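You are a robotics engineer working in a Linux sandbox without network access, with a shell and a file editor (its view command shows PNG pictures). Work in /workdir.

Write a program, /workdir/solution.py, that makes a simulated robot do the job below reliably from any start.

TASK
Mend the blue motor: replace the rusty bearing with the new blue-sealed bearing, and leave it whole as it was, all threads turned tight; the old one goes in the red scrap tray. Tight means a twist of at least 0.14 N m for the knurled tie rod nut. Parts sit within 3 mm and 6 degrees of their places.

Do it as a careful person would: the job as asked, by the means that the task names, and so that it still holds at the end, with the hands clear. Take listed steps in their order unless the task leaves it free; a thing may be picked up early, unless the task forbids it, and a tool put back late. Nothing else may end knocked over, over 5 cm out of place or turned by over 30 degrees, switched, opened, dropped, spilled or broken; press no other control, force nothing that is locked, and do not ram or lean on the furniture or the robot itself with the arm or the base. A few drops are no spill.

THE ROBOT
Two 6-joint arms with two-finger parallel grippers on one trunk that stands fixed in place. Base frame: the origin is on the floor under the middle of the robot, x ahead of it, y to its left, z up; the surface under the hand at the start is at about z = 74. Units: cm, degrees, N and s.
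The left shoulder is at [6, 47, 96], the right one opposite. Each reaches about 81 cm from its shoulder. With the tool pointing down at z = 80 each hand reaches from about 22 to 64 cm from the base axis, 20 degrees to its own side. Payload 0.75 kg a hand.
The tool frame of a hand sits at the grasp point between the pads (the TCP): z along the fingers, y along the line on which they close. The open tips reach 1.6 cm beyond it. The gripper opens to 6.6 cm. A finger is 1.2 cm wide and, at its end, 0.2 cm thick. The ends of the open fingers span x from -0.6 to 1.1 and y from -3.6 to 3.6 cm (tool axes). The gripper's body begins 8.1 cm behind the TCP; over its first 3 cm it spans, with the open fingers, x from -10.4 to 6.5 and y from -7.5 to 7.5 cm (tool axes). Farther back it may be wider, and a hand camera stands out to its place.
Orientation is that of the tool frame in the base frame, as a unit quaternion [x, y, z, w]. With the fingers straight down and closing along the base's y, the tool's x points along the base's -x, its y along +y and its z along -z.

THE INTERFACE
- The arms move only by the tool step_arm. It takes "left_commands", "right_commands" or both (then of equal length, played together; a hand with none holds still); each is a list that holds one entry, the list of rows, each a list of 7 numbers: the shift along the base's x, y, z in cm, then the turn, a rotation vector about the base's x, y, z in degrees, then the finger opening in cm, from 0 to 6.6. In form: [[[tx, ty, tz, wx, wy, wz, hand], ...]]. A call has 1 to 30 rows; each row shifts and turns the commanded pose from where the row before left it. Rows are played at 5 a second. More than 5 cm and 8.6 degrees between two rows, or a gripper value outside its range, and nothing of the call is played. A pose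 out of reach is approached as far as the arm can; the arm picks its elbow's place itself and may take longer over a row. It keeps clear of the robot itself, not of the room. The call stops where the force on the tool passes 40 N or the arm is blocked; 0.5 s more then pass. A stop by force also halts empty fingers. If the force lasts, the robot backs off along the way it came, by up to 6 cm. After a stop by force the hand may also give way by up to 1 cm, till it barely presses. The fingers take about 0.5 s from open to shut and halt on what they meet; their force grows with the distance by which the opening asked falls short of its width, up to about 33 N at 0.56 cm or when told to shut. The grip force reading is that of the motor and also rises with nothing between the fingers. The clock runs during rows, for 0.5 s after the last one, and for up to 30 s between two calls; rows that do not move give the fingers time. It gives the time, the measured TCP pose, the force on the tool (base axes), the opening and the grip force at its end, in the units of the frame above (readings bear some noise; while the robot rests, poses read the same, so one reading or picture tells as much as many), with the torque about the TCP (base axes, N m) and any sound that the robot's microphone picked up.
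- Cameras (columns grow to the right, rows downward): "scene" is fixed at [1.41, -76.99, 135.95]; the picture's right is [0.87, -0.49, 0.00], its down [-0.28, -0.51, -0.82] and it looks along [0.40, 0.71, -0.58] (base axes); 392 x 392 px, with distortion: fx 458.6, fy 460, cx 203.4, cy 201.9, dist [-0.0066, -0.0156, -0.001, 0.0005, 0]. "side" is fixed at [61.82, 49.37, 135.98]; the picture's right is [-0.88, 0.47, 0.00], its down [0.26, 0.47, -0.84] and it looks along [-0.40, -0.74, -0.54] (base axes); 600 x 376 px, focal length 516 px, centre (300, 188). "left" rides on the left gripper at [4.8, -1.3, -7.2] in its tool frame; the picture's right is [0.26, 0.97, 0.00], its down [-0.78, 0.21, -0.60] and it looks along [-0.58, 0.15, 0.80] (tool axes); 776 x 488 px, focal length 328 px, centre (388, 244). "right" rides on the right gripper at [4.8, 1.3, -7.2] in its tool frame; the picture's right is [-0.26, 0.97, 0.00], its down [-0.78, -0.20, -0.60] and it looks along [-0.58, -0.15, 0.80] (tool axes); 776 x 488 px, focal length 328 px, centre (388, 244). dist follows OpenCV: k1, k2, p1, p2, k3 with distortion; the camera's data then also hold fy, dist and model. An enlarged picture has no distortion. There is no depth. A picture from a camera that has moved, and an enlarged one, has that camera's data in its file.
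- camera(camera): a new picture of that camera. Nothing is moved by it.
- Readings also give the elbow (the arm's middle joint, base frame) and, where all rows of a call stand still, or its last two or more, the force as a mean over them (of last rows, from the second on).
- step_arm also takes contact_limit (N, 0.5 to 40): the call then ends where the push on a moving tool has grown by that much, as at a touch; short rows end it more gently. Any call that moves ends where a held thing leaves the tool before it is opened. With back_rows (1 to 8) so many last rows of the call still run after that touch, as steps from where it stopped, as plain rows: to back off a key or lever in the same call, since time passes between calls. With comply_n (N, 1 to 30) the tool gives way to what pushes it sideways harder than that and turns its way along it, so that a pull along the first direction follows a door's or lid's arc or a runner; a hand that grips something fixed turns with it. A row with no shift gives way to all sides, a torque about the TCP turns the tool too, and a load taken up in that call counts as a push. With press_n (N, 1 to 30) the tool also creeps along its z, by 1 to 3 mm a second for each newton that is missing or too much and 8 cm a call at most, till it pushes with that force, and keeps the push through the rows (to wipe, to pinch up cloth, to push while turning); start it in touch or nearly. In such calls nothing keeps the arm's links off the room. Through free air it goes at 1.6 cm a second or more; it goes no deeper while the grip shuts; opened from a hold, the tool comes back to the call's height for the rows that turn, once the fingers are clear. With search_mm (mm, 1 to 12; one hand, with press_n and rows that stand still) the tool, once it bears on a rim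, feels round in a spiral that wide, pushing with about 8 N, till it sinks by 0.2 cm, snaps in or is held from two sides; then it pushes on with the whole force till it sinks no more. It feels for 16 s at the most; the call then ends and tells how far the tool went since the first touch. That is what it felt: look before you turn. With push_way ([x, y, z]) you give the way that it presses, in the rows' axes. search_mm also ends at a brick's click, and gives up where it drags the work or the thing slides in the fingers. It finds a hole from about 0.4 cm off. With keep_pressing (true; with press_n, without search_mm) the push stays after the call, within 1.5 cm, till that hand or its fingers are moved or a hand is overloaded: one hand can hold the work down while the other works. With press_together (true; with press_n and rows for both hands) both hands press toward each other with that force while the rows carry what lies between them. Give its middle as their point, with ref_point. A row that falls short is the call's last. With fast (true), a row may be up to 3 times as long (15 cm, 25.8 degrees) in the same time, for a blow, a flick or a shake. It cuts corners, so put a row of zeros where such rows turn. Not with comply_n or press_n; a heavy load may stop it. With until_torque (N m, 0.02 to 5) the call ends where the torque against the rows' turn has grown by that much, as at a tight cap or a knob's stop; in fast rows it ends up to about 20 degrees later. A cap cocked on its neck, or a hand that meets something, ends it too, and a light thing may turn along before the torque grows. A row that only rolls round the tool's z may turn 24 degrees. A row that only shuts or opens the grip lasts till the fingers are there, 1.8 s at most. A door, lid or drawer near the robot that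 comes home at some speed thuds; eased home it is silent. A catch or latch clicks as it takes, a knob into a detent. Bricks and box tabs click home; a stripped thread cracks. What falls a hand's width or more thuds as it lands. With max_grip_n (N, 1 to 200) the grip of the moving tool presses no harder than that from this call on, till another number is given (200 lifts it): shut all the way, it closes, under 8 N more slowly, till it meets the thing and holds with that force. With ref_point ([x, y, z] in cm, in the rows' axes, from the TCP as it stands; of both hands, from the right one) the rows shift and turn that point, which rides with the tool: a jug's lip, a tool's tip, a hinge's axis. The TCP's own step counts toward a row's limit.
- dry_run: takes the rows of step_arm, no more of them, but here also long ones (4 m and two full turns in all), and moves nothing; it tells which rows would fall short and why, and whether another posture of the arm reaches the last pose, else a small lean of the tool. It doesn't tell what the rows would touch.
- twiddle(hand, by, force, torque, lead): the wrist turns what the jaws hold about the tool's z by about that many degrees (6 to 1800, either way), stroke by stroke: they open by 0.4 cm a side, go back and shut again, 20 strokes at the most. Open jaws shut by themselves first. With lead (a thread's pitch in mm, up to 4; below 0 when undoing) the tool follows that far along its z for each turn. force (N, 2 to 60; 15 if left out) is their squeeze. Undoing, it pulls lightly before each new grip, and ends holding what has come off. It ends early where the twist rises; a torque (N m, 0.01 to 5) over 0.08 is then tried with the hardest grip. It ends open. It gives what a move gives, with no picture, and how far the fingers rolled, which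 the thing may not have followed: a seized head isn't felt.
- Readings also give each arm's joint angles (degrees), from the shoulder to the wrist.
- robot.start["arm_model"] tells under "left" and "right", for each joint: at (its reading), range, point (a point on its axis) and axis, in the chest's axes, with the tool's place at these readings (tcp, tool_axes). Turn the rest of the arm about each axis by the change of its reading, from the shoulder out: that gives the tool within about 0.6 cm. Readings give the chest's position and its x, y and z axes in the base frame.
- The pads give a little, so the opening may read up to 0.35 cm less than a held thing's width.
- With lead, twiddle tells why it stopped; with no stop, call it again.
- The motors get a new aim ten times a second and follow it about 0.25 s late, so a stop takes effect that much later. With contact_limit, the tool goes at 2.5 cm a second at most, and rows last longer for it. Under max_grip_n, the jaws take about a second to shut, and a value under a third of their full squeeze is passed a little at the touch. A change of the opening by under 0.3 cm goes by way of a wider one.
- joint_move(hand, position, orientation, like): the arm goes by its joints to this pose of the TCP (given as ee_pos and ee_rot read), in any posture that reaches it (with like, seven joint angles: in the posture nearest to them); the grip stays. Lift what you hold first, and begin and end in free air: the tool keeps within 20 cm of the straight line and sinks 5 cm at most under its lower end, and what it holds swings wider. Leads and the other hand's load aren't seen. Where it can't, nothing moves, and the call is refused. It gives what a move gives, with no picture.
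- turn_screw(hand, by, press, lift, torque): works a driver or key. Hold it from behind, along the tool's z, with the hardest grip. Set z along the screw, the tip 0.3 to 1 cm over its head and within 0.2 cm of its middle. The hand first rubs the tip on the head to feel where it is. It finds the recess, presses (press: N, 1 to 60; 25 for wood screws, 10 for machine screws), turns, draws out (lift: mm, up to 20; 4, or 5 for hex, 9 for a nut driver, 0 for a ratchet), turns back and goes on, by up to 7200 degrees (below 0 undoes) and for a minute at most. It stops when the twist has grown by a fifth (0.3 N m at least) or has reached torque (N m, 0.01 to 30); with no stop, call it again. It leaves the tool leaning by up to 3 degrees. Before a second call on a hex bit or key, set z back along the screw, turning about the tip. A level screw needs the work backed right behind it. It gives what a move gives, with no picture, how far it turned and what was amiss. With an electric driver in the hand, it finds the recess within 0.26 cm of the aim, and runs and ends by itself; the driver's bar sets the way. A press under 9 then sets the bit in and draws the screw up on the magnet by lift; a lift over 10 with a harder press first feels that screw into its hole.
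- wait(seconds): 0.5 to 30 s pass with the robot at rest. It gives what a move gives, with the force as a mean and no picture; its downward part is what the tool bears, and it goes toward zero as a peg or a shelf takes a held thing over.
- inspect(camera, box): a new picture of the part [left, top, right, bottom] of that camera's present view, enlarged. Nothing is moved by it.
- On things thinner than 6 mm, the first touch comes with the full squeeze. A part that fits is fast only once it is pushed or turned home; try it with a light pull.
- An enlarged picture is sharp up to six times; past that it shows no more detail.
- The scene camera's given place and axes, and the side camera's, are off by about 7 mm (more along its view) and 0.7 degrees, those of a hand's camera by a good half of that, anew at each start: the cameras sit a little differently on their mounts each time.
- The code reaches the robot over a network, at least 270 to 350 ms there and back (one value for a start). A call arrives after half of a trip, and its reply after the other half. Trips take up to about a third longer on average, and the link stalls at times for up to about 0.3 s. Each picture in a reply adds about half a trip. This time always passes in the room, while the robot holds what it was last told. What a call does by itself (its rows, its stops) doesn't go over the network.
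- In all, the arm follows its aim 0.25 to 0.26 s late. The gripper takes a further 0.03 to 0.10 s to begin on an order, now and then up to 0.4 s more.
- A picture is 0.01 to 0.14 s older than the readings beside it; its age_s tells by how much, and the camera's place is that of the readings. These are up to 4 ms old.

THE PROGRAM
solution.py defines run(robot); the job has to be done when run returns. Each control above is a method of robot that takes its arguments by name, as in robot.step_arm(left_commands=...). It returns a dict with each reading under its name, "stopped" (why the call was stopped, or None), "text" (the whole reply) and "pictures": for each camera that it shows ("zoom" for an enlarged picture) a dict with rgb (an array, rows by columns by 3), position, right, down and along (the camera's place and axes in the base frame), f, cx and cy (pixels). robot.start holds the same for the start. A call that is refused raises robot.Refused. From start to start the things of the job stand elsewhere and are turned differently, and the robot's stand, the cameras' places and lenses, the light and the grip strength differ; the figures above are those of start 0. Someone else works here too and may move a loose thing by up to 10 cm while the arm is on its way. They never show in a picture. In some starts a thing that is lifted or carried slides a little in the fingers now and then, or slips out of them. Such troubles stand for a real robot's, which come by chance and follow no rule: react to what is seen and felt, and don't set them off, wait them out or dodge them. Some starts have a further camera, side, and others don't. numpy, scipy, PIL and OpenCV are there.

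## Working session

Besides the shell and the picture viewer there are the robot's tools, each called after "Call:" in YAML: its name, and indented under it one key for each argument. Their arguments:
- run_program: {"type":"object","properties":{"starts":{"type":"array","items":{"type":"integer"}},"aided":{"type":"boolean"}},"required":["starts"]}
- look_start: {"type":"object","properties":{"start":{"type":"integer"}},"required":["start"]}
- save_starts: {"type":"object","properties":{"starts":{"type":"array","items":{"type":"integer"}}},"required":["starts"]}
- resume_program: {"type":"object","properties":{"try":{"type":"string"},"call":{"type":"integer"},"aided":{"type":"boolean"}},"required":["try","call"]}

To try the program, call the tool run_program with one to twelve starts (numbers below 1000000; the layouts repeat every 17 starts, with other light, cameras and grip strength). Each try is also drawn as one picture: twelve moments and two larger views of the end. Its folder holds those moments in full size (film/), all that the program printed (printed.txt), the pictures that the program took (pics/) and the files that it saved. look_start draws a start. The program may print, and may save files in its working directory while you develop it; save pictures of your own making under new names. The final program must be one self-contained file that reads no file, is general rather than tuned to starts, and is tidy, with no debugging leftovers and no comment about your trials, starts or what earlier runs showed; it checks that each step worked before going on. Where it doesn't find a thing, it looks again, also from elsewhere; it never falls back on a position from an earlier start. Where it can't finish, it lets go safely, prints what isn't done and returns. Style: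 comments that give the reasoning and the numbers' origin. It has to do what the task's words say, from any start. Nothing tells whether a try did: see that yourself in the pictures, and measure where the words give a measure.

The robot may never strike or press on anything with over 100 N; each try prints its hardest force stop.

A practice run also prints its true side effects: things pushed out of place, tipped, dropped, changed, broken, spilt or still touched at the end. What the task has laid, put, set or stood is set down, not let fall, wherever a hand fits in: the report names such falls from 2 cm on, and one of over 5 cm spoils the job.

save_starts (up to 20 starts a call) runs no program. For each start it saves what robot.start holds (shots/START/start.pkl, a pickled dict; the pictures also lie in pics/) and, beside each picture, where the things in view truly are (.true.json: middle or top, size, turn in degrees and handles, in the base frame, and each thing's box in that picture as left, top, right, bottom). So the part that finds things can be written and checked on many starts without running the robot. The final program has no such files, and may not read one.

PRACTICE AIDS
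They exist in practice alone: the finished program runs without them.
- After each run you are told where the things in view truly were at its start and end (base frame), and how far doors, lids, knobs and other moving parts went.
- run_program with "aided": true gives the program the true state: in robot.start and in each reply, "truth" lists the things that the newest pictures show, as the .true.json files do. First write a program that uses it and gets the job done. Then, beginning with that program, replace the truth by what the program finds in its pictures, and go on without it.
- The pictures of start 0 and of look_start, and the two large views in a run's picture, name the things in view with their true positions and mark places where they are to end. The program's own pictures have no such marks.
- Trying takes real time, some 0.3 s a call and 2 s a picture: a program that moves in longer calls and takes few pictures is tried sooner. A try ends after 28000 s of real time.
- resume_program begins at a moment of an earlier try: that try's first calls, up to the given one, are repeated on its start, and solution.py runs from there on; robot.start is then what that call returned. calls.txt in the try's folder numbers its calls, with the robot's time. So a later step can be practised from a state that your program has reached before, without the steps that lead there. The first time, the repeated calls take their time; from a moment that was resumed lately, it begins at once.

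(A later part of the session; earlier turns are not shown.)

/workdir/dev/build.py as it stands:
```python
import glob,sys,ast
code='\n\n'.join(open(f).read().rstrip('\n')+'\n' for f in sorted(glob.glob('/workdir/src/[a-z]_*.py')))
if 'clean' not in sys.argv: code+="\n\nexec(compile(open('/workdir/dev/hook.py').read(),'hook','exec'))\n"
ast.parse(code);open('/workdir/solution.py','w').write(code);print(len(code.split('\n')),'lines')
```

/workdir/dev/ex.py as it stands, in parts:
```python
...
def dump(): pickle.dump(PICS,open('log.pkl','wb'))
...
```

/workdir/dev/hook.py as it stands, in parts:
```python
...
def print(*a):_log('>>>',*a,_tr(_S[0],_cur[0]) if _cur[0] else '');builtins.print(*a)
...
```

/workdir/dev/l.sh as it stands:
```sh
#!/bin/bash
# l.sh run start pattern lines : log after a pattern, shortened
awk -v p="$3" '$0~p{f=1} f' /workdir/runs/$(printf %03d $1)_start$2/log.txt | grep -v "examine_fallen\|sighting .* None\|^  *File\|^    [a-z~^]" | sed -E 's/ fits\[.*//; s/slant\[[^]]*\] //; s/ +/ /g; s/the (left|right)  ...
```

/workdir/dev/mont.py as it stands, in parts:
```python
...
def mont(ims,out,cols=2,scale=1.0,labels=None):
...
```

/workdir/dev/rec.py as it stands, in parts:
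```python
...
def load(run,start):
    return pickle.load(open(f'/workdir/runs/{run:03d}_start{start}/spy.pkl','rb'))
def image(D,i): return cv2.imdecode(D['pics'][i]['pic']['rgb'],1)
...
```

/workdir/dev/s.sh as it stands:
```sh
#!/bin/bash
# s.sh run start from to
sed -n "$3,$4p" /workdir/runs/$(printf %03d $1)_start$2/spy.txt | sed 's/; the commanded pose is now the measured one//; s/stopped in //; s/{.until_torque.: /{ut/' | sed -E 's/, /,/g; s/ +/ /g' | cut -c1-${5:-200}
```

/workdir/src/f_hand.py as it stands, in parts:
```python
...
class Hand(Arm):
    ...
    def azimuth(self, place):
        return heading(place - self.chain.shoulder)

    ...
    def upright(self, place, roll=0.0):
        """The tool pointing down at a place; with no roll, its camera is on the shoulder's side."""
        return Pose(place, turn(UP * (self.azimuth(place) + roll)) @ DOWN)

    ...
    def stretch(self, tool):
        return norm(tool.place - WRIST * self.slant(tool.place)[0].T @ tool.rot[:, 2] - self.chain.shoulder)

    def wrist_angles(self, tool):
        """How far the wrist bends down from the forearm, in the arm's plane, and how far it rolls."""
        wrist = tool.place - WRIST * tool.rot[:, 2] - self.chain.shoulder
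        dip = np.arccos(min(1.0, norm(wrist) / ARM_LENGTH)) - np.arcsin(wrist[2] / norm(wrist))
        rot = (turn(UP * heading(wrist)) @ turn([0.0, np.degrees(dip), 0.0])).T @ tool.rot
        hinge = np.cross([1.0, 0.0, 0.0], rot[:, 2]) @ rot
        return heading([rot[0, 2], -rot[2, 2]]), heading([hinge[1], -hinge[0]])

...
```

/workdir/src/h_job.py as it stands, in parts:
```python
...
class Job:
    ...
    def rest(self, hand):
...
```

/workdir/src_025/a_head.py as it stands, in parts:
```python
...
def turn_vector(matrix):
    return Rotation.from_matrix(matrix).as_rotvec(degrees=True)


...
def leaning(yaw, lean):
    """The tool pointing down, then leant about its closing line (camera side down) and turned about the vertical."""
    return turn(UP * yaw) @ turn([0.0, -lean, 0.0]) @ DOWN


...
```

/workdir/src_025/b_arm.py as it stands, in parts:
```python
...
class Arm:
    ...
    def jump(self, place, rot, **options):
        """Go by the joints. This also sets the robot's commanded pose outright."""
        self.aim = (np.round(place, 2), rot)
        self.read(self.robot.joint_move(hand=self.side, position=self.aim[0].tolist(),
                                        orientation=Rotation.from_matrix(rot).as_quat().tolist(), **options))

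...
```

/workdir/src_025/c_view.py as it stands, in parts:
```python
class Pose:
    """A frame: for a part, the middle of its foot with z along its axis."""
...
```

Call:
run_program:
  starts: [68,69,71,72,73,74,76,78,80,81,82,84]
  aided: true

```text
start 68: the program ran to its end; ended at 831 s after 393 calls; force stops 0; side effects: none; picture: runs/027_start68/film.png
truly, at the start (base frame, cm): blue-sealed bearing middle [46.6, -11.9, 74.5], turned -38.0 degrees; end shield middle [37.0, 0.0, 85.0], turned -90.0 degrees; knurled tie rod nut middle [37.0, 4.5, 85.6], turned -90.0 degrees; cream fan middle [37.0, 0.0, 88.3], turned -90.0 degrees; blue fan cowl middle [37.0, 0.0, 87.5], turned -90.0 degrees; scrap top [32.5, -24.1, 74.4], turned 73.0 degrees; red scrap tray middle [32.5, -24.1, 75.5], turned 73.0 degrees; leaflet middle [64.3, -22.3, 87.3], turned -95.0 degrees
truly, at the end (base frame, cm): blue-sealed bearing middle [37.0, 0.0, 84.9], turned -79.0 degrees; end shield middle [37.0, 0.0, 85.0], turned -91.0 degrees; knurled tie rod nut middle [49.0, -21.6, 75.0], turned -79.0 degrees; cream fan middle [37.0, 0.0, 88.3], turned -90.0 degrees; blue fan cowl middle [37.0, 0.0, 87.5], turned -90.0 degrees; rusty bearing middle [32.5, -23.7, 74.9], turned -171.0 degrees; scrap top [32.6, -24.0, 74.4], turned 73.0 degrees; red scrap tray middle [32.6, -24.0, 75.5], turned 73.0 degrees; leaflet middle [64.3, -22.3, 87.3], turned -95.0 degrees
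Trying to fit the new bearing: the right arm was stopped: slip
Trying to fit the end shield: the left arm was stopped: stopped in row 6 (left hand): the held thing left the tool; the commanded pose is now the measured one
Trying to fit the fan: the left arm was stopped: slip
Trying to fit the cowl: the left arm was stopped: slip
Not done: fit the nut, fit the nut.

start 69: the program ran to its end; ended at 942 s after 460 calls; force stops 0; side effects: none; picture: runs/027_start69/film.png
truly, at the start (base frame, cm): blue-sealed bearing middle [41.8, -0.6, 74.5], turned 129.0 degrees; end shield middle [42.0, 15.0, 85.0], turned -90.0 degrees; knurled tie rod nut middle [42.0, 10.5, 85.6], turned -90.0 degrees; cream fan middle [42.0, 15.0, 88.3], turned -90.0 degrees; blue fan cowl middle [42.0, 15.0, 87.5], turned -90.0 degrees; scrap top [35.5, -13.6, 74.4], turned -121.0 degrees; red scrap tray middle [35.5, -13.6, 75.5], turned -121.0 degrees
truly, at the end (base frame, cm): blue-sealed bearing middle [42.0, 15.0, 84.9], turned -75.0 degrees; end shield middle [42.0, 15.0, 85.0], turned -90.0 degrees; knurled tie rod nut middle [26.1, 23.3, 75.0], turned -163.0 degrees; knurled tie rod nut middle [24.2, 15.2, 75.0], turned 122.0 degrees; cream fan middle [42.0, 15.0, 88.3], turned -90.0 degrees; blue fan cowl middle [42.0, 15.0, 87.5], turned -90.0 degrees; rusty bearing middle [35.8, -13.1, 74.9], turned 89.0 degrees; scrap top [35.6, -13.4, 74.4], turned -122.0 degrees; red scrap tray middle [35.6, -13.4, 75.5], turned -122.0 degrees
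Trying to remove the fan: the left arm was stopped: slip
Trying to remove the end shield: the left arm was stopped: slip
Trying to scrap the rusty bearing: the left arm was stopped: slip
Trying to fit the new bearing: the left arm was stopped: slip
Trying to fit the new bearing: the left arm was stopped: stopped in row 8 (left hand): the held thing left the tool; the commanded pose is now the measured one
Trying to fit the fan: the left arm was stopped: slip
Not done: fit the nut, fit the nut.

start 71: the program ran to its end; ended at 3641 s after 2047 calls; force stops 0; side effects: none; picture: runs/027_start71/film.png
truly, at the start (base frame, cm): blue-sealed bearing middle [28.6, -4.4, 74.5], turned -165.0 degrees; cream fan middle [42.0, 0.0, 88.3], turned -90.0 degrees; blue fan cowl middle [42.0, 0.0, 87.5], turned -90.0 degrees; scrap top [32.2, -21.1, 74.4], turned -104.0 degrees; red scrap tray middle [32.2, -21.1, 75.5], turned -104.0 degrees; leaflet middle [71.9, -35.3, 87.3], turned -90.0 degrees
truly, at the end (base frame, cm): blue-sealed bearing middle [54.2, 14.0, 74.5], turned -167.0 degrees; end shield middle [24.1, 4.2, 75.0], turned 119.0 degrees; knurled tie rod nut middle [42.3, 36.4, 75.0], turned -74.0 degrees; knurled tie rod nut middle [46.2, -17.1, 75.0], turned -124.0 degrees; cream fan middle [52.4, 26.2, 75.3], turned -62.0 degrees; blue fan cowl middle [36.3, 18.1, 77.9], turned -79.0 degrees; rusty bearing middle [42.0, 0.0, 84.9], turned -94.0 degrees; scrap top [32.2, -21.1, 74.4], turned -104.0 degrees; red scrap tray middle [32.2, -21.1, 75.5], turned -104.0 degrees
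Trying to remove the cowl: the left arm was stopped: slip
Trying to remove the fan: the left arm was stopped: slip
Trying to remove the end shield: the left arm was stopped: slip
Trying to scrap the rusty bearing: the right arm was stopped: slip
Trying to scrap the rusty bearing: the rusty bearing is nowhere to be seen
Trying to scrap the rusty bearing: the rusty bearing is nowhere to be seen
Trying to scrap the rusty bearing: the rusty bearing is nowhere to be seen
Trying to scrap the rusty bearing: the rusty bearing is nowhere to be seen
Trying to scrap the rusty bearing: the rusty bearing is nowhere to be seen
Trying to fit the new bearing: the right arm was stopped: slip
Trying to fit the new bearing: the new bearing doesn't go on
Trying to fit the new bearing: the new bearing doesn't go on
Trying to fit the new bearing: it has swung too far in the fingers
Trying to fit the new bearing: the new bearing doesn't go on
Trying to fit the new bearing: it has swung too far in the fingers
Giving up: can't fit the new bearing
Not done: scrap the rusty bearing, fit the new bearing, fit the end shield, fit the nut, fit the nut, fit the fan, fit the cowl.

start 72: the program ran to its end; ended at 832 s after 399 calls; force stops 0; side effects: none; picture: runs/027_start72/film.png
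truly, at the start (base frame, cm): blue-sealed bearing middle [36.7, -2.2, 74.5], turned -157.0 degrees; knurled tie rod nut middle [47.0, 5.5, 85.6], turned -90.0 degrees; cream fan middle [47.0, 10.0, 88.3], turned -90.0 degrees; blue fan cowl middle [47.0, 10.0, 87.5], turned -90.0 degrees; scrap top [50.3, -20.9, 74.4], turned -116.0 degrees; red scrap tray middle [50.3, -20.9, 75.5], turned -116.0 degrees
truly, at the end (base frame, cm): blue-sealed bearing middle [47.0, 10.0, 84.9], turned -178.0 degrees; end shield middle [47.0, 10.0, 85.0], turned -90.0 degrees; knurled tie rod nut middle [29.2, 14.0, 75.0], turned -147.0 degrees; cream fan middle [47.0, 10.0, 88.3], turned -45.0 degrees; blue fan cowl middle [47.0, 10.0, 87.5], turned -90.0 degrees; rusty bearing middle [50.1, -21.3, 74.9], turned 104.0 degrees; scrap top [50.1, -21.4, 74.4], turned -116.0 degrees; red scrap tray middle [50.1, -21.4, 75.5], turned -116.0 degrees
Trying to remove the fan: the left arm was stopped: slip
Trying to remove the end shield: the left arm was stopped: slip
Trying to scrap the rusty bearing: the left arm was stopped: slip
Trying to fit the cowl: the left arm was stopped: slip
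Not done: fit the nut, fit the nut.

start 73: the program ran to its end; ended at 1045 s after 463 calls; force stops 0; side effects: none; picture: runs/027_start73/film.png
truly, at the start (base frame, cm): blue-sealed bearing middle [30.8, -3.1, 74.5], turned 103.0 degrees; knurled tie rod nut middle [37.0, 14.5, 85.6], turned -90.0 degrees; cream fan middle [37.0, 10.0, 88.3], turned -90.0 degrees; blue fan cowl middle [37.0, 10.0, 87.5], turned -90.0 degrees; scrap top [33.7, -24.9, 74.4], turned -69.0 degrees; red scrap tray middle [33.7, -24.9, 75.5], turned -69.0 degrees
truly, at the end (base frame, cm): blue-sealed bearing middle [37.0, 10.0, 84.9], turned 11.0 degrees; end shield middle [37.0, 10.0, 85.0], turned -90.0 degrees; knurled tie rod nut middle [40.5, 37.3, 75.0], turned -88.0 degrees; knurled tie rod nut middle [22.8, 21.7, 75.0], turned 117.0 degrees; cream fan middle [37.0, 10.0, 88.3], turned -90.0 degrees; blue fan cowl middle [37.0, 10.0, 87.5], turned -90.0 degrees; rusty bearing middle [34.0, -24.8, 74.9], turned -9.0 degrees; scrap top [33.7, -24.8, 74.4], turned -69.0 degrees; red scrap tray middle [33.7, -24.8, 75.5], turned -69.0 degrees
Trying to remove the fan: the left arm was stopped: slip
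Trying to remove the end shield: the left arm was stopped: slip
Trying to scrap the rusty bearing: the right arm was stopped: slip
Trying to fit the new bearing: the right arm was stopped: slip
Trying to fit the new bearing: the right arm was stopped: stopped in row 10 (right hand): the held thing left the tool; the commanded pose is now the measured one
Trying to fit the end shield: the left arm was stopped: slip
Trying to fit the fan: the left arm was stopped: slip
Trying to fit the fan: the left arm was stopped: stopped in row 11 (left hand): the held thing left the tool; the commanded pose is now the measured one
Trying to fit the cowl: the left arm was stopped: slip
Not done: fit the nut, fit the nut.

start 74: the program ran to its end; ended at 950 s after 445 calls; force stops 0; side effects: none; picture: runs/027_start74/film.png
truly, at the start (base frame, cm): blue-sealed bearing middle [34.1, -11.3, 74.5], turned 104.0 degrees; cream fan middle [42.0, 10.0, 88.3], turned -90.0 degrees; blue fan cowl middle [42.0, 10.0, 87.5], turned -90.0 degrees; scrap top [40.6, -24.7, 74.4], turned -94.0 degrees; red scrap tray middle [40.6, -24.7, 75.5], turned -94.0 degrees
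truly, at the end (base frame, cm): blue-sealed bearing middle [42.0, 10.0, 84.9], turned 126.0 degrees; end shield middle [42.0, 9.9, 85.0], turned -90.0 degrees; knurled tie rod nut middle [28.0, 21.9, 75.0], turned 176.0 degrees; cream fan middle [42.0, 10.0, 88.3], turned -90.0 degrees; blue fan cowl middle [42.0, 10.0, 87.5], turned -90.0 degrees; rusty bearing middle [40.4, -24.9, 74.9], turned 123.0 degrees; scrap top [40.7, -24.6, 74.4], turned -94.0 degrees; red scrap tray middle [40.7, -24.6, 75.5], turned -94.0 degrees
Trying to remove the end shield: the left arm was stopped: slip
Trying to scrap the rusty bearing: the left arm was stopped: slip
Trying to fit the new bearing: the left arm was stopped: slip
Trying to fit the end shield: the left arm was stopped: slip
Trying to fit the fan: the left arm was stopped: slip
Trying to fit the cowl: the left arm was stopped: slip
Not done: fit the nut, fit the nut.

start 76: the program ran to its end; ended at 1091 s after 532 calls; force stops 0; side effects: none; picture: runs/027_start76/film.png
truly, at the start (base frame, cm): blue-sealed bearing middle [24.7, 2.3, 74.5], turned 5.0 degrees; end shield middle [37.0, 10.0, 85.0], turned -90.0 degrees; knurled tie rod nut middle [37.0, 14.5, 85.6], turned -90.0 degrees; knurled tie rod nut middle [37.0, 5.5, 85.6], turned -90.0 degrees; cream fan middle [37.0, 10.0, 88.3], turned -90.0 degrees; blue fan cowl middle [37.0, 10.0, 87.5], turned -90.0 degrees; scrap top [33.6, -11.6, 74.4], turned 55.0 degrees; red scrap tray middle [33.6, -11.6, 75.5], turned 55.0 degrees; leaflet middle [62.5, -22.9, 87.3], turned -101.0 degrees
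truly, at the end (base frame, cm): blue-sealed bearing middle [37.0, 10.0, 84.9], turned 24.0 degrees; end shield middle [37.0, 10.0, 85.0], turned -90.0 degrees; cream fan middle [37.0, 10.0, 88.3], turned -90.0 degrees; blue fan cowl middle [37.0, 10.0, 87.5], turned -90.0 degrees; rusty bearing middle [19.4, 1.0, 74.5], turned 152.0 degrees; scrap top [33.6, -11.6, 74.4], turned 55.0 degrees; red scrap tray middle [33.6, -11.6, 75.5], turned 55.0 degrees; leaflet middle [62.5, -22.9, 87.3], turned -101.0 degrees
Trying to remove the end shield: the left arm was stopped: slip
Trying to scrap the rusty bearing: the right arm was stopped: slip
Trying to scrap the rusty bearing: the fingers shut to 0.0 cm, not on the rusty bearing
Trying to scrap the rusty bearing: the right arm stays 1.1 cm off its aim
Trying to scrap the rusty bearing: the right arm stays 1.0 cm off its aim
Trying to scrap the rusty bearing: the right arm stays 1.1 cm off its aim
Trying to scrap the rusty bearing: the right arm stays 1.2 cm off its aim
Trying to fit the new bearing: the left arm was stopped: slip
Trying to fit the end shield: the left arm was stopped: slip
Trying to fit the fan: the left arm was stopped: slip
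Trying to fit the cowl: the left arm was stopped: slip
Not done: scrap the rusty bearing, fit the nut, fit the nut.

start 78: the program ran to its end; ended at 1628 s after 767 calls; force stops 0; side effects: none; picture: runs/027_start78/film.png
truly, at the start (base frame, cm): blue-sealed bearing middle [29.2, 12.2, 74.5], turned -115.0 degrees; cream fan middle [42.0, 5.0, 88.3], turned -90.0 degrees; blue fan cowl middle [42.0, 5.0, 87.5], turned -90.0 degrees; scrap top [36.8, -26.5, 74.4], turned -123.0 degrees; red scrap tray middle [36.8, -26.5, 75.5], turned -123.0 degrees
truly, at the end (base frame, cm): blue-sealed bearing middle [29.2, 12.2, 74.5], turned -115.0 degrees; end shield middle [42.0, 5.0, 85.0], turned -90.0 degrees; knurled tie rod nut middle [42.0, 9.5, 85.6], turned -90.0 degrees; cream fan middle [42.0, 5.0, 88.3], turned -90.0 degrees; blue fan cowl middle [41.4, 34.4, 77.9], turned -13.0 degrees; scrap top [36.8, -26.5, 74.4], turned -123.0 degrees; red scrap tray middle [36.8, -26.5, 75.5], turned -123.0 degrees
Trying to remove the cowl: the left arm was stopped: slip
Trying to remove the cowl: the cowl is nowhere to be seen
Trying to remove the cowl: the cowl is nowhere to be seen
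Trying to remove the cowl: the cowl is nowhere to be seen
Trying to remove the cowl: the cowl is nowhere to be seen
Trying to remove the cowl: the cowl is nowhere to be seen
Giving up: can't remove the cowl
Not done: remove the cowl, remove the fan, remove the nut, remove the nut, remove the end shield, scrap the rusty bearing, fit the new bearing, fit the end shield, fit the nut, fit the nut, fit the fan, fit the cowl.

start 80: the program ran to its end; ended at 1026 s after 476 calls; force stops 0; side effects: none; picture: runs/027_start80/film.png
truly, at the start (base frame, cm): blue-sealed bearing middle [57.5, 11.8, 74.5], turned 58.0 degrees; knurled tie rod nut middle [42.0, 9.5, 85.6], turned -90.0 degrees; knurled tie rod nut middle [42.0, 0.5, 85.6], turned -90.0 degrees; cream fan middle [42.0, 5.0, 88.3], turned -90.0 degrees; blue fan cowl middle [42.0, 5.0, 87.5], turned -90.0 degrees; scrap top [32.0, -25.2, 74.4], turned -99.0 degrees; red scrap tray middle [32.0, -25.2, 75.5], turned -99.0 degrees
truly, at the end (base frame, cm): blue-sealed bearing middle [42.0, 5.0, 84.9], turned 90.0 degrees; end shield middle [42.0, 5.0, 85.0], turned -90.0 degrees; cream fan middle [42.0, 5.0, 88.3], turned -90.0 degrees; blue fan cowl middle [42.0, 5.0, 87.5], turned -90.0 degrees; rusty bearing middle [31.9, -25.4, 74.9], turned -179.0 degrees; scrap top [32.1, -25.1, 74.4], turned -99.0 degrees; red scrap tray middle [32.1, -25.1, 75.5], turned -99.0 degrees
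Trying to remove the fan: the left arm was stopped: slip
Trying to remove the end shield: the left arm was stopped: slip
Trying to scrap the rusty bearing: the right arm was stopped: slip
Trying to fit the new bearing: the left arm was stopped: slip
Trying to fit the end shield: the left arm was stopped: slip
Trying to fit the fan: the left arm was stopped: slip
Not done: fit the nut, fit the nut.

start 81: the program ran to its end; ended at 916 s after 435 calls; force stops 0; side effects: none; picture: runs/027_start81/film.png
truly, at the start (base frame, cm): blue-sealed bearing middle [46.0, 2.0, 74.5], turned -57.0 degrees; knurled tie rod nut middle [42.0, 19.5, 85.6], turned -90.0 degrees; knurled tie rod nut middle [42.0, 10.5, 85.6], turned -90.0 degrees; cream fan middle [42.0, 15.0, 88.3], turned -90.0 degrees; blue fan cowl middle [42.0, 15.0, 87.5], turned -90.0 degrees; scrap top [36.8, -9.5, 74.4], turned 22.0 degrees; red scrap tray middle [36.8, -9.5, 75.5], turned 22.0 degrees; leaflet middle [62.1, -20.3, 87.3], turned -83.0 degrees
truly, at the end (base frame, cm): end shield middle [42.0, 15.0, 85.0], turned -90.0 degrees; knurled tie rod nut middle [25.8, 23.0, 75.0], turned -153.0 degrees; knurled tie rod nut middle [23.8, 15.1, 75.0], turned 109.0 degrees; cream fan middle [42.0, 15.0, 88.3], turned -90.0 degrees; blue fan cowl middle [42.0, 15.0, 87.5], turned -90.0 degrees; rusty bearing middle [36.6, -8.4, 74.9], turned -124.0 degrees; scrap top [36.8, -9.5, 74.4], turned 22.0 degrees; red scrap tray middle [36.8, -9.5, 75.5], turned 22.0 degrees; leaflet middle [62.1, -20.3, 87.3], turned -83.0 degrees
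Trying to remove the fan: the left arm was stopped: slip
Trying to scrap the rusty bearing: the left arm was stopped: slip
Trying to fit the new bearing: the right arm was stopped: slip
Trying to fit the fan: the left arm was stopped: slip
Trying to fit the cowl: the left arm was stopped: slip
Not done: fit the nut, fit the nut.

start 82: the program ran to its end; ended at 855 s after 413 calls; force stops 0; side effects: none; picture: runs/027_start82/film.png
truly, at the start (base frame, cm): blue-sealed bearing middle [24.0, 21.0, 74.5], turned -1.0 degrees; end shield middle [37.0, 15.0, 85.0], turned -90.0 degrees; knurled tie rod nut middle [37.0, 19.5, 85.6], turned -90.0 degrees; cream fan middle [37.0, 15.0, 88.3], turned -90.0 degrees; blue fan cowl middle [37.0, 15.0, 87.5], turned -90.0 degrees; scrap top [33.1, -8.4, 74.4], turned 162.0 degrees; red scrap tray middle [33.1, -8.4, 75.5], turned 162.0 degrees; leaflet middle [64.2, -11.3, 87.3], turned -75.0 degrees
truly, at the end (base frame, cm): blue-sealed bearing middle [37.0, 15.0, 84.9], turned -40.0 degrees; end shield middle [37.0, 15.0, 85.0], turned -90.0 degrees; knurled tie rod nut middle [38.9, 43.5, 75.0], turned -77.0 degrees; knurled tie rod nut middle [54.9, 21.0, 75.0], turned -30.0 degrees; cream fan middle [37.0, 15.0, 88.3], turned -90.0 degrees; blue fan cowl middle [37.0, 15.0, 87.5], turned -90.0 degrees; scrap top [33.1, -8.4, 74.4], turned 162.0 degrees; red scrap tray middle [33.1, -8.4, 75.5], turned 162.0 degrees
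Trying to remove the end shield: the left arm was stopped: slip
Trying to scrap the rusty bearing: the left arm was stopped: slip
Trying to fit the new bearing: the left arm was stopped: slip
Trying to fit the end shield: the left arm was stopped: slip
Trying to fit the cowl: the left arm was stopped: slip
Not done: fit the nut, fit the nut.

start 84: the program ran to its end; ended at 1050 s after 485 calls; force stops 0; side effects: none; picture: runs/027_start84/film.png
truly, at the start (base frame, cm): blue-sealed bearing middle [41.0, -4.0, 74.5], turned 106.0 degrees; cream fan middle [47.0, 10.0, 88.3], turned -90.0 degrees; blue fan cowl middle [47.0, 10.0, 87.5], turned -90.0 degrees; scrap top [41.3, -16.7, 74.4], turned 167.0 degrees; red scrap tray middle [41.3, -16.7, 75.5], turned 167.0 degrees
truly, at the end (base frame, cm): blue-sealed bearing middle [47.0, 10.0, 84.9], turned 69.0 degrees; end shield middle [47.0, 10.0, 85.0], turned -90.0 degrees; knurled tie rod nut middle [29.1, 13.8, 75.0], turned -159.0 degrees; knurled tie rod nut middle [25.0, 22.2, 75.0], turned -151.0 degrees; cream fan middle [47.0, 10.0, 88.3], turned -90.0 degrees; blue fan cowl middle [47.0, 10.0, 87.5], turned -90.0 degrees; rusty bearing middle [41.9, -17.0, 74.9], turned -153.0 degrees; scrap top [41.3, -16.7, 74.4], turned 167.0 degrees; red scrap tray middle [41.3, -16.7, 75.5], turned 167.0 degrees
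Trying to remove the cowl: the left arm was stopped: slip
Trying to scrap the rusty bearing: the left arm was stopped: slip
Trying to fit the new bearing: the left arm was stopped: slip
Trying to fit the end shield: the left arm was stopped: slip
Trying to fit the cowl: the left arm was stopped: slip
Trying to fit the cowl: the left arm was stopped: stopped in row 8 (left hand): the held thing left the tool; the commanded pose is now the measured one
Not done: fit the nut, fit the nut.
```

```bash
cd /workdir; dev/l.sh 27 71 "SLIP rusty" 14; grep -A8 "SLIP rusty" runs/027_start71/log.txt | grep -o "examine rusty.*" | sed 's/slant.*pic/pic/' | cut -c1-150; echo; dev/l.sh 27 76 "SLIP rusty" 24; echo; dev/l.sh 27 78 "SLIP cowl" 8
```

```text
>>> SLIP rusty bearing [42.44, -0.33, 93.23]
>>> Trying to scrap the rusty bearing: slip T[42.0, 0.0, 84.9] y-101.0 t0
[224 t517] let_go [right]
[227 t522] scrap [rusty bearing]
 [227 t522] search [rusty bearing]
 [231 t531] examine rusty bearing -> False T[42.0, 0.0, 84.9] y-101.0 t0 pic36
 [232 t531] examine rusty bearing -> False T[42.0, 0.0, 84.9] y-101.0 t0 pic37
 [236 t539] examine rusty bearing -> False T[42.0, 0.0, 84.9] y-101.0 t0 pic39
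 [237 t539] examine rusty bearing -> False T[42.0, 0.0, 84.9] y-101.0 t0 pic40
 [241 t547] examine rusty bearing -> False T[42.0, 0.0, 84.9] y-101.0 t0 pic42
 [242 t547] examine rusty bearing -> False T[42.0, 0.0, 84.9] y-101.0 t0 pic43
 [246 t555] examine rusty bearing -> False T[42.0, 0.0, 84.9] y-101.0 t0 pic45
 [247 t555] examine rusty bearing -> False T[42.0, 0.0, 84.9] y-101.0 t0 pic46
 [251 t563] examine rusty bearing -> False T- pic48
examine rusty bearing -> False  pic36 fits[0.21, 0.17, 0.15, 0.2, 0.24, 0.19, 0.21, 0.2]
examine rusty bearing -> False  pic37 fits[0.37, 0.36, 0.38, 0.39, 0.33, 0.38, 0.39, 0.39, 0.33, 0.33, 0.32, 0.31, 0.33, 0.35, 0.4, 0.4, 0.29, 0.35, 0

>>> SLIP rusty bearing [34.46, 2.08, 92.91]
>>> Trying to scrap the rusty bearing: slip T[24.8, 9.1, 74.5] y8.0 t180
[191 t449] let_go [right]
[194 t455] scrap [rusty bearing]
 [194 t455] search [rusty bearing]
 [198 t463] examine rusty bearing -> False T- pic32
 [199 t463] examine rusty bearing -> False T- pic33
 [202 t471] sighting rusty bearing -> [24.57 8.87 74.28] y0.0 t0.0 q1.04 
 [203 t471] examine rusty bearing -> False T[24.8, 9.1, 74.5] y8.0 t180 pic35
 [204 t471] examine rusty bearing -> False T[24.8, 9.1, 74.5] y8.0 t180 pic36
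 [205 t471] examine rusty bearing -> True [24.36 8.91 74.25] y-87.9 t1.2 q0.73 T[24.8, 9.1, 74.5] y8.0 t180 pic37
 [209 t488] examine rusty bearing -> True [24.67 9.26 74.32] y-86.9 t15.6 q0.70 T[24.8, 9.1, 74.5] y8.0 t180 pic38
 [211 t492] examine rusty bearing -> True [25.03 9.22 74.4 ] y-87.8 t2.1 q0.73 T[24.8, 9.1, 74.5] y8.0 t180 pic39
 [211 t492] approach rusty bearing -> False 
 [215 t504] examine rusty bearing -> True [24.85 9.42 74.27] y-87.8 t1.4 q0.76 T[24.8, 9.1, 74.5] y8.0 t180 pic40
 [219 t510] examine rusty bearing -> True [24.81 9.42 74.25] y-87.8 t0.0 q0.76 T[24.8, 9.1, 74.5] y8.0 t180 pic41
 [220 t513] approach rusty bearing -> True roll -114 lean 7.8 stretch 41.1 miss [ 0.02 -0.1 0.05]
 [222 t517] set_down [left,[22.76 -3.82 74.28] y60.0 t0.0 q1.00]
 [231 t541] sink rusty bearing -> 0.22 F[-4. 12. 10.] T[23.0, -4.0, 74.5] y152.0 t180
 [233 t544] release rusty bearing -> None F[ 0. 1. -4.] T-
 [238 t560] examine rusty bearing -> True [22.9 -3.85 74.1 ] y60.0 t0.0 q0.68 T- pic42
 [241 t564] examine rusty bearing -> False T[19.4, 1.0, 74.5] y152.0 t180 pic43
 [241 t564] approach rusty bearing -> False 
 [244 t569] examine rusty bearing -> False T[19.4, 1.0, 74.5] y152.0 t180 pic44

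>>> SLIP cowl [41.93, 4.83, 98.91]
>>> Trying to remove the cowl: slip T[41.5, 34.6, 78.0] y38.0 t175
[27 t69] let_go [left]
[30 t74] remove [cowl]
 [30 t74] search [cowl]
 [33 t76] examine cowl -> False T[41.4, 34.4, 77.9] y-13.0 t180 pic11
 [34 t76] examine cowl -> False T[41.4, 34.4, 77.9] y-13.0 t180 pic12
 [37 t85] sighting cowl -> [42. 35.2 74.07] y0.0 t0.0 q0.79 
```

```bash
cd /workdir && cat dev/rec.py
```

```text
from lib import *
def load(run,start):
    return pickle.load(open(f'/workdir/runs/{run:03d}_start{start}/spy.pkl','rb'))
def image(D,i): return cv2.imdecode(D['pics'][i]['pic']['rgb'],1)
def fits(D,i=None,shape=None): return [f for f in D['fits'] if (i is None or f['pic']==i) and (shape is None or f['shape']==shape)]
def viewof(D,f):
    p=dict(D['pics'][f['pic']]['pic']);p['rgb']=image(D,f['pic'])[...,::-1]
    v=View(p,Pose(*f['camera']))
    for s in(-1,1):v.cover(Pose(*f['tool']).at(finger_corners(f['width'],s)))
    return v
SH={s.name:s for s in (COWL,FAN,NUT,SHIELD,OLD_BEARING,NEW_BEARING)}
def show(run,start,ids,out='/workdir/pics/o.png',cols=2,scale=1.0,g=.75):
    D=load(run,start)
    mont([(255*(image(D,i)/255)**g).astype(np.uint8) for i in ids],out,cols,scale,ids)
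if __name__=='__main__':
    ids=[int(x) for x in sys.argv[3:]]
    show(int(sys.argv[1]),sys.argv[2],ids,cols=2 if len(ids)<=6 else 3,scale=1.0 if len(ids)<=4 else .75 if len(ids)<=6 else .6)
```

```bash
cd /workdir/dev && python3 - <<'E'
from rec import *
A=load(27,71);B=load(27,78);C=load(27,76)
ims=[image(A,i) for i in(35,36,39)]+[image(B,13),image(B,16),image(C,42)]
mont(ims,'/workdir/pics/o.png',3,.7,['71/35','71/36','71/39','78/13','78/16','76/42'])
E
cd ..; dev/l.sh 27 76 "244 t569. examine rusty" 30; grep -E "^\[.*scrap|examine (open|rusty)" runs/027_start71/log.txt | head -5 | cut -c1-150
```

```text
 [244 t569] examine rusty bearing -> False T[19.4, 1.0, 74.5] y152.0 t180 pic44
 [244 t569] search [rusty bearing]
 [247 t575] sighting rusty bearing -> [19.18 0.63 74.28] y0.0 t0.0 q0.96 
 [248 t575] examine rusty bearing -> True [19.26 0.87 73.93] y60.0 t1.3 q0.71 T[19.4, 1.0, 74.5] y152.0 t180 pic46
 [248 t575] approach rusty bearing -> False 
 [252 t587] examine rusty bearing -> True [19.26 1.07 74.07] y60.0 t0.7 q0.77 T[19.4, 1.0, 74.5] y152.0 t180 pic47
 [254 t591] examine rusty bearing -> True [19.27 1.06 74.06] y60.0 t0.0 q0.83 T[19.4, 1.0, 74.5] y152.0 t180 pic48
 [263 t601] approach rusty bearing -> True roll 106 lean 11.3 stretch 51.0 miss [0.55 0.28 1.22]
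>>> Trying to scrap the rusty bearing: the fingers shut to 0.0 cm, not on the rusty bearing T[19.4, 1.0, 74.5] y152.0 t180
[265 t604] let_go [right]
[267 t611] scrap [rusty bearing]
 [270 t616] examine rusty bearing -> True [19.21 1.02 74.08] y60.0 t0.0 q0.82 T[19.4, 1.0, 74.5] y152.0 t180 pic49
 [274 t621] examine rusty bearing -> True [19.24 1.09 74.05] y60.0 t0.0 q0.84 T[19.4, 1.0, 74.5] y152.0 t180 pic50
>>> Trying to scrap the rusty bearing: the right arm stays 1.1 cm off its aim T[19.4, 1.0, 74.5] y152.0 t180
[277 t624] let_go [right]
[280 t632] scrap [rusty bearing]
 [283 t638] examine rusty bearing -> True [19.21 1.02 74.09] y60.0 t0.0 q0.78 T[19.4, 1.0, 74.5] y152.0 t180 pic51
 [289 t645] examine rusty bearing -> True [19.23 1.09 74.04] y60.0 t0.0 q0.83 T[19.4, 1.0, 74.5] y152.0 t180 pic52
>>> Trying to scrap the rusty bearing: the right arm stays 1.0 cm off its aim T[19.4, 1.0, 74.5] y152.0 t180
[292 t649] let_go [right]
[295 t656] scrap [rusty bearing]
 [298 t662] examine rusty bearing -> True [19.22 1.04 74.07] y60.0 t0.0 q0.79 T[19.4, 1.0, 74.5] y152.0 t180 pic53
 [306 t671] examine rusty bearing -> True [19.22 1.08 74.06] y60.0 t0.0 q0.87 T[19.4, 1.0, 74.5] y152.0 t180 pic54
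>>> Trying to scrap the rusty bearing: the right arm stays 1.1 cm off its aim T[19.4, 1.0, 74.5] y152.0 t180
[309 t675] let_go [right]
[312 t682] scrap [rusty bearing]
 [315 t688] examine rusty bearing -> True [19.2 1.02 74.06] y60.0 t0.0 q0.80 T[19.4, 1.0, 74.5] y152.0 t180 pic55
 [321 t695] examine rusty bearing -> True [19.22 1.1 74.05] y60.0 t0.0 q0.84 T[19.4, 1.0, 74.5] y152.0 t180 pic56
>>> Trying to scrap the rusty bearing: the right arm stays 1.2 cm off its aim T[19.4, 1.0, 74.5] y152.0 t180
[324 t698] let_go [right]
[212 t490] scrap [rusty bearing]
    [217 t504] examine open motor -> True [42.07 -0.52 84.61] y-89.1 t0.0 q0.70 slant[-1.83 -3.08] T- pic32 fits[0.1, 0.7]
    [218 t504] examine rusty bearing -> True [42.09 -0.48 84.61] y-89.1 t0.0 q0.84 slant[-1.83 -3.08] T[42.0, 0.0, 84.9] y-90.0 t0 pic33 fits[0.84]
    [220 t507] examine rusty bearing -> True [42.15 -0.48 84.61] y-89.1 t0.0 q0.82 slant[-1.86 -3.07] T[42.0, 0.0, 84.9] y-90.0 t0 pic34 fits[0.82]
[227 t522] scrap [rusty bearing]
```

View /workdir/pics/o.png

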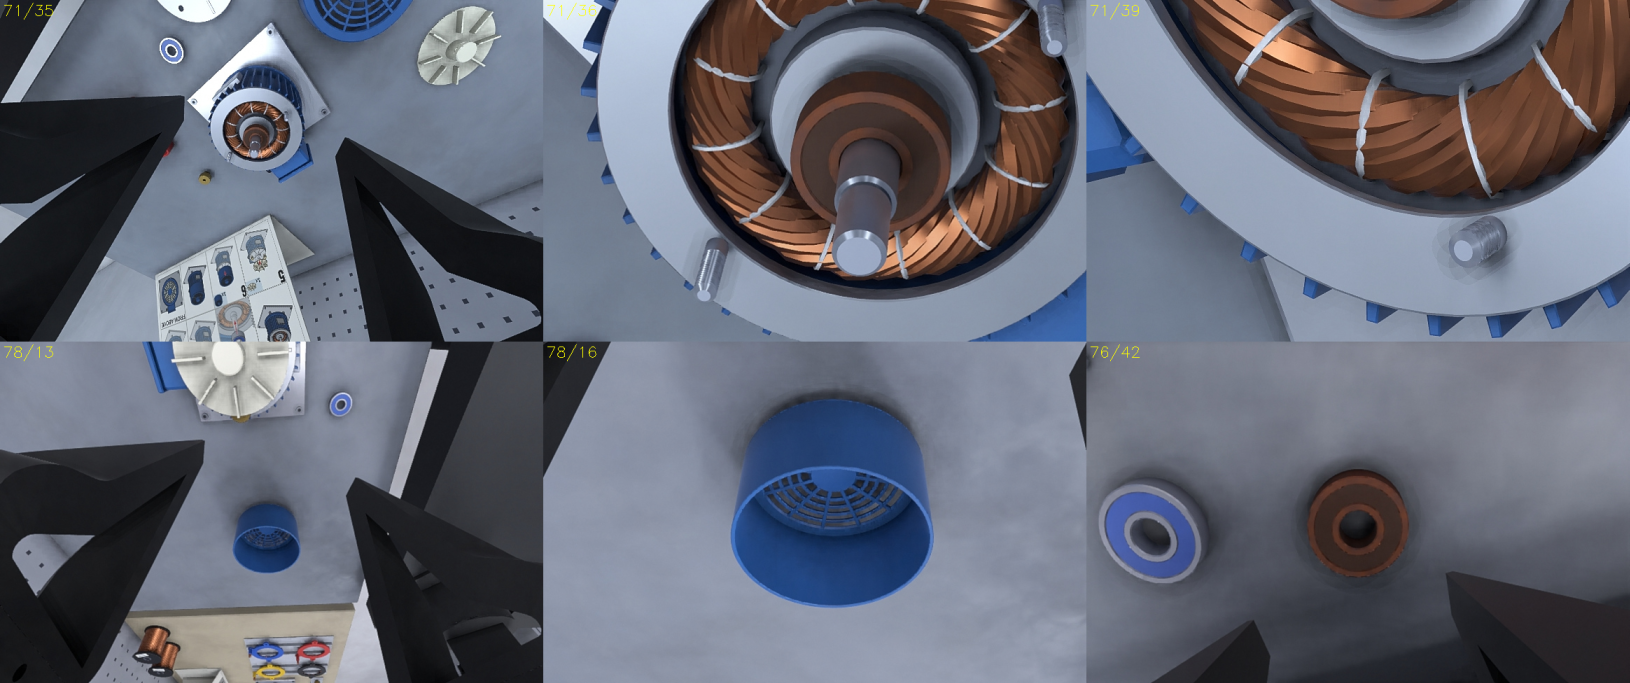

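```bash
cd /workdir && dev/s.sh 27 76 253 263 330 | cut -c1-330; python3 - <<'E'
import pickle
d=pickle.load(open('/workdir/runs/027_start76/spy.pkl','rb'))
for c in d['calls']:
    if c['n'] in(256,):print({k:v for k,v in c['r'].items() if k!='truth' and not k.startswith('left')})
E
```

```text
253 r t590.7 n5 [-1.11,0.15,-3.85,0.72,-1.14,0.04] 4.24 -> [19.62,0.93,77.71] F[-0.7,-0.6,2.8] Tz0.01 w4.18 g0.1 T[19.4,1.0,74.5] y152.0 t180
254 inspect {'camera': 'right','box': [272,107,491,244]} pic48
255 r t592.4 n5 [-0.43,0.03,-1.69,0.26,0.15,-0.03] 4.24 -> [19.61,0.92,77.67] F[1.5,1.3,2.2] Tz0.04 w4.18 g0.1 T[19.4,1.0,74.5] y152.0 t180
256 r t593.5 n0 joint_move -> [19.58,0.88,77.68] F[-1.6,-5.2,-0.4] Tz-0.04 w4.18 g0.1 T[19.4,1.0,74.5] y152.0 t180
257 r t594.5 n5 [-0.81,-0.35,-2.67,-0.65,0.34,0.04] 4.24 -> [19.61,0.9,77.43] F[1.1,2.2,1.6] Tz0.05 w4.18 g0.1 T[19.4,1.0,74.5] y152.0 t180
258 r t595.5 n0 joint_move -> [19.59,0.81,77.4] F[-1.7,-5.1,-1.5] Tz-0.05 w4.18 g0.1 T[19.4,1.0,74.5] y152.0 t180
259 r t596.7 n5 [-0.81,-0.33,-2.43,-0.99,0.56,0.19] 4.24 -> [19.58,1.01,77.27] F[0.0,-4.0,3.4] Tz0.06 w4.18 g0.0 T[19.4,1.0,74.5] y152.0 t180
260 r t597.8 n0 joint_move -> [19.56,0.92,77.27] F[-1.6,-4.6,-0.6] Tz-0.04 w4.18 g0.0 T[19.4,1.0,74.5] y152.0 t180
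261 r t599.0 n5 [-0.79,-0.45,-2.27,-1.24,0.68,0.1] 4.24 -> [19.64,1.19,77.24] F[-1.3,-5.0,2.0] Tz-0.04 w4.18 g0.0 T[19.4,1.0,74.5] y152.0 t180
262 r t600.1 n0 joint_move -> [19.64,1.15,77.23] F[-1.3,-4.6,-1.3] Tz-0.05 w4.18 g0.1 T[19.4,1.0,74.5] y152.0 t180
263 r t601.3 n5 [-0.85,-0.64,-2.26,-1.71,1.02,0.15] 4.24 -> [19.72,1.34,77.22] F[1.9,2.3,1.6] Tz0.08 w4.18 g0.1 T[19.4,1.0,74.5] y152.0 t180
{'stopped': None, 'clock': 593.5, 'right_ee_pos': [19.58, 0.88, 77.68], 'right_ee_rot': [0.996, 0.0, -0.093, 0.006], 'right_force': [-1.6, -5.2, -0.4], 'right_ft_torque': [0.17, -0.04, -0.04], 'right_gripper_width': 4.18, 'right_gripper_force': 0.1, 'right_joint angles': [70.2, 45.2, 0.0, 76.1, 11.0, 63.4, -115.1], 'right_elbow': [14.58, -22.8, 112.84], 'chest position': [-0.01, -0.01, 96.0], 'chest axes': [[1.0, 0.0, 0.0], [0.0, 1.0, 0.0], [0.0, 0.0, 1.0]]}
```

View /workdir/runs/027_start76/film.png

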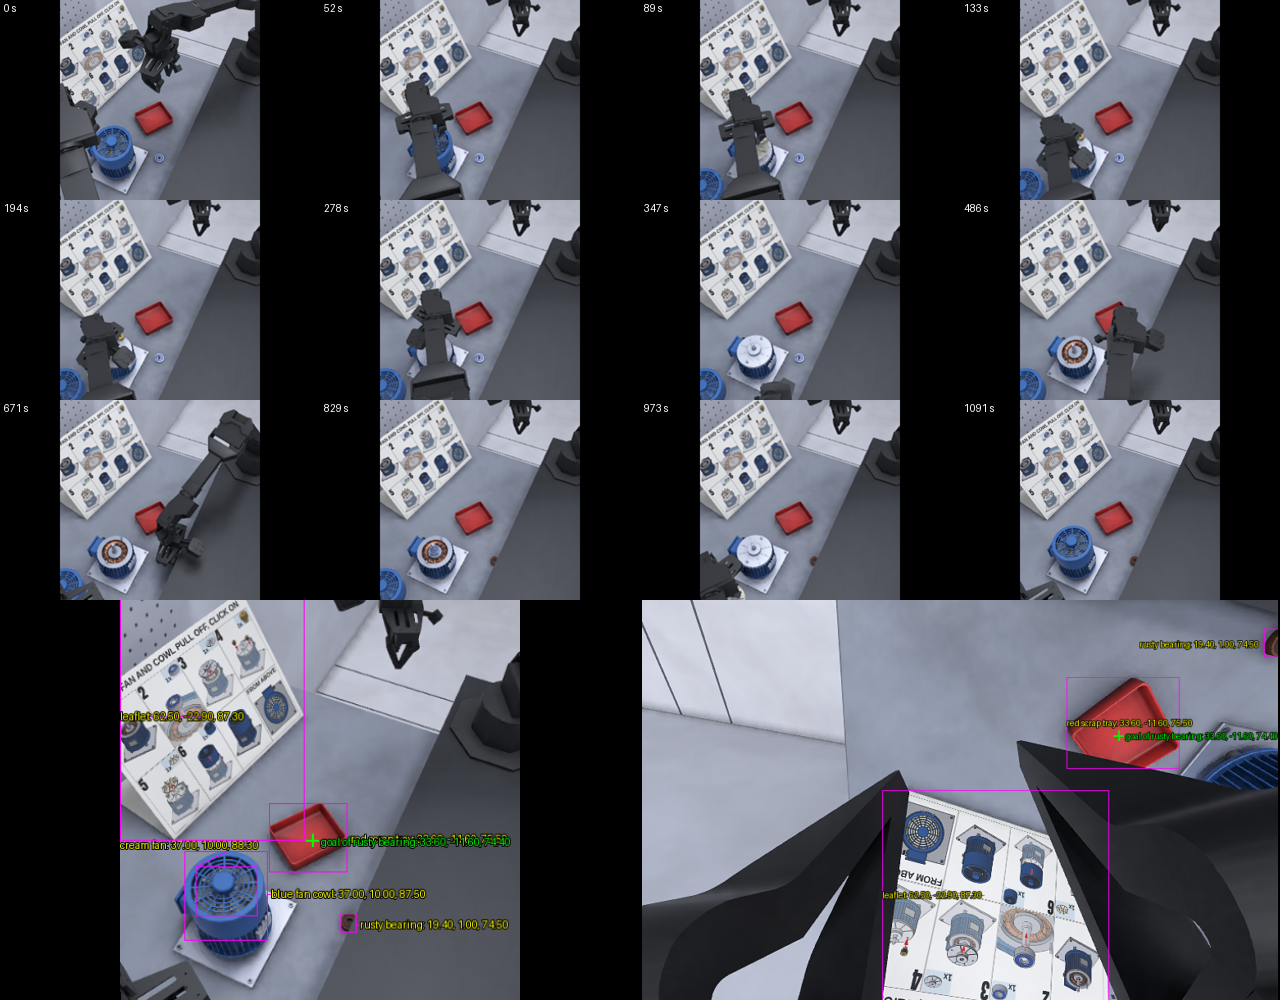

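```bash
cd /workdir && cat > dev/plat.py <<'E'
def _work(self):
    s=_S[0];out=[]
    for h in self.hands:self.rest(h)
    k=int(abs(self.hands[0].camera.place[0])*1e5);rng=np.random.default_rng(k)
    hand=self.hands[1]
    t=hand.upright(np.array([30.,-10,100]));hand.jump(t.place,t.rot)
    for i in range(260):
        p=np.array([rng.uniform(14,27),rng.uniform(-20,5),rng.choice([75.8,75.8,77.,80,84])]);roll=rng.uniform(-130,130);lean=rng.choice([0,0,8,16,25,36,-8,-16,-25]);op=rng.choice([3.3,4.2,5.3])
        rot=leaning(hand.azimuth(p)+roll,lean);tool=Pose(p,rot)
        b,r=hand.wrist_angles(tool)
        if not(28<hand.stretch(tool)<58 and abs(r)<140 and 12<b<115):continue
        a,ar=hand.aim
        rows=[[*(p*[1,1,0]+[0,0,100]-a),*turn_vector(rot@ar.T),op],[0,0,p[2]-100,0,0,0,op]]
        try:r=s._r.dry_run(right_commands=[[[round(float(v),2) for v in row] for row in rows]]);txt=r['text']
        except Exception as e:txt='EXC '+str(e)
        out.append((p,rot,op,txt))
    pickle.dump(out,open('plat.pkl','wb'))
    for h in self.hands:h.resting=True
Job.work=_work
E
echo plat > dev/mode.txt; python3 dev/build.py
```

```text
1537 lines
```

Call:
run_program:
  starts: [76,73,68]
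  aided: true

```text
start 76: the program ran to its end; ended at 76 s after 236 calls; force stops 0; side effects: none; picture: runs/028_start76/film.png
truly, at the start (base frame, cm): blue-sealed bearing middle [24.7, 2.3, 74.5], turned 5.0 degrees; end shield middle [37.0, 10.0, 85.0], turned -90.0 degrees; knurled tie rod nut middle [37.0, 14.5, 85.6], turned -90.0 degrees; knurled tie rod nut middle [37.0, 5.5, 85.6], turned -90.0 degrees; cream fan middle [37.0, 10.0, 88.3], turned -90.0 degrees; blue fan cowl middle [37.0, 10.0, 87.5], turned -90.0 degrees; scrap top [33.6, -11.6, 74.4], turned 55.0 degrees; red scrap tray middle [33.6, -11.6, 75.5], turned 55.0 degrees; leaflet middle [62.5, -22.9, 87.3], turned -101.0 degrees
truly, at the end (base frame, cm): blue-sealed bearing middle [24.7, 2.3, 74.5], turned 5.0 degrees; end shield middle [37.0, 10.0, 85.0], turned -90.0 degrees; knurled tie rod nut middle [37.0, 5.5, 85.6], turned -90.0 degrees; cream fan middle [37.0, 10.0, 88.3], turned -90.0 degrees; blue fan cowl middle [37.0, 10.0, 87.5], turned -90.0 degrees; scrap top [33.6, -11.6, 74.4], turned 55.0 degrees; red scrap tray middle [33.6, -11.6, 75.5], turned 55.0 degrees; leaflet middle [62.5, -22.9, 87.3], turned -101.0 degrees
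Not done: remove the cowl, remove the fan, remove the nut, remove the nut, remove the end shield, scrap the rusty bearing, fit the new bearing, fit the end shield, fit the nut, fit the nut, fit the fan, fit the cowl.

start 73: the program ran to its end; ended at 89 s after 238 calls; force stops 0; side effects: none; picture: runs/028_start73/film.png
truly, at the start (base frame, cm): blue-sealed bearing middle [30.8, -3.1, 74.5], turned 103.0 degrees; knurled tie rod nut middle [37.0, 14.5, 85.6], turned -90.0 degrees; cream fan middle [37.0, 10.0, 88.3], turned -90.0 degrees; blue fan cowl middle [37.0, 10.0, 87.5], turned -90.0 degrees; scrap top [33.7, -24.9, 74.4], turned -69.0 degrees; red scrap tray middle [33.7, -24.9, 75.5], turned -69.0 degrees
truly, at the end (base frame, cm): blue-sealed bearing middle [30.8, -3.1, 74.5], turned 103.0 degrees; knurled tie rod nut middle [37.0, 14.5, 85.6], turned -90.0 degrees; cream fan middle [37.0, 10.0, 88.3], turned -90.0 degrees; blue fan cowl middle [37.0, 10.0, 87.5], turned -90.0 degrees; scrap top [33.7, -24.9, 74.4], turned -69.0 degrees; red scrap tray middle [33.7, -24.9, 75.5], turned -69.0 degrees; leaflet middle [65.5, -3.4, 87.3], turned -80.0 degrees
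Not done: remove the cowl, remove the fan, remove the nut, remove the nut, remove the end shield, scrap the rusty bearing, fit the new bearing, fit the end shield, fit the nut, fit the nut, fit the fan, fit the cowl.

start 68: the program ran to its end; ended at 76 s after 240 calls; force stops 0; side effects: none; picture: runs/028_start68/film.png
truly, at the start (base frame, cm): blue-sealed bearing middle [46.6, -11.9, 74.5], turned -38.0 degrees; end shield middle [37.0, 0.0, 85.0], turned -90.0 degrees; knurled tie rod nut middle [37.0, 4.5, 85.6], turned -90.0 degrees; cream fan middle [37.0, 0.0, 88.3], turned -90.0 degrees; blue fan cowl middle [37.0, 0.0, 87.5], turned -90.0 degrees; scrap top [32.5, -24.1, 74.4], turned 73.0 degrees; red scrap tray middle [32.5, -24.1, 75.5], turned 73.0 degrees; leaflet middle [64.3, -22.3, 87.3], turned -95.0 degrees
truly, at the end (base frame, cm): blue-sealed bearing middle [46.6, -11.9, 74.5], turned -38.0 degrees; end shield middle [37.0, 0.0, 85.0], turned -90.0 degrees; cream fan middle [37.0, 0.0, 88.3], turned -90.0 degrees; blue fan cowl middle [37.0, 0.0, 87.5], turned -90.0 degrees; scrap top [32.5, -24.1, 74.4], turned 73.0 degrees; red scrap tray middle [32.5, -24.1, 75.5], turned 73.0 degrees; leaflet middle [64.3, -22.3, 87.3], turned -95.0 degrees
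Not done: remove the cowl, remove the fan, remove the nut, remove the nut, remove the end shield, scrap the rusty bearing, fit the new bearing, fit the end shield, fit the nut, fit the nut, fit the fan, fit the cowl.
```

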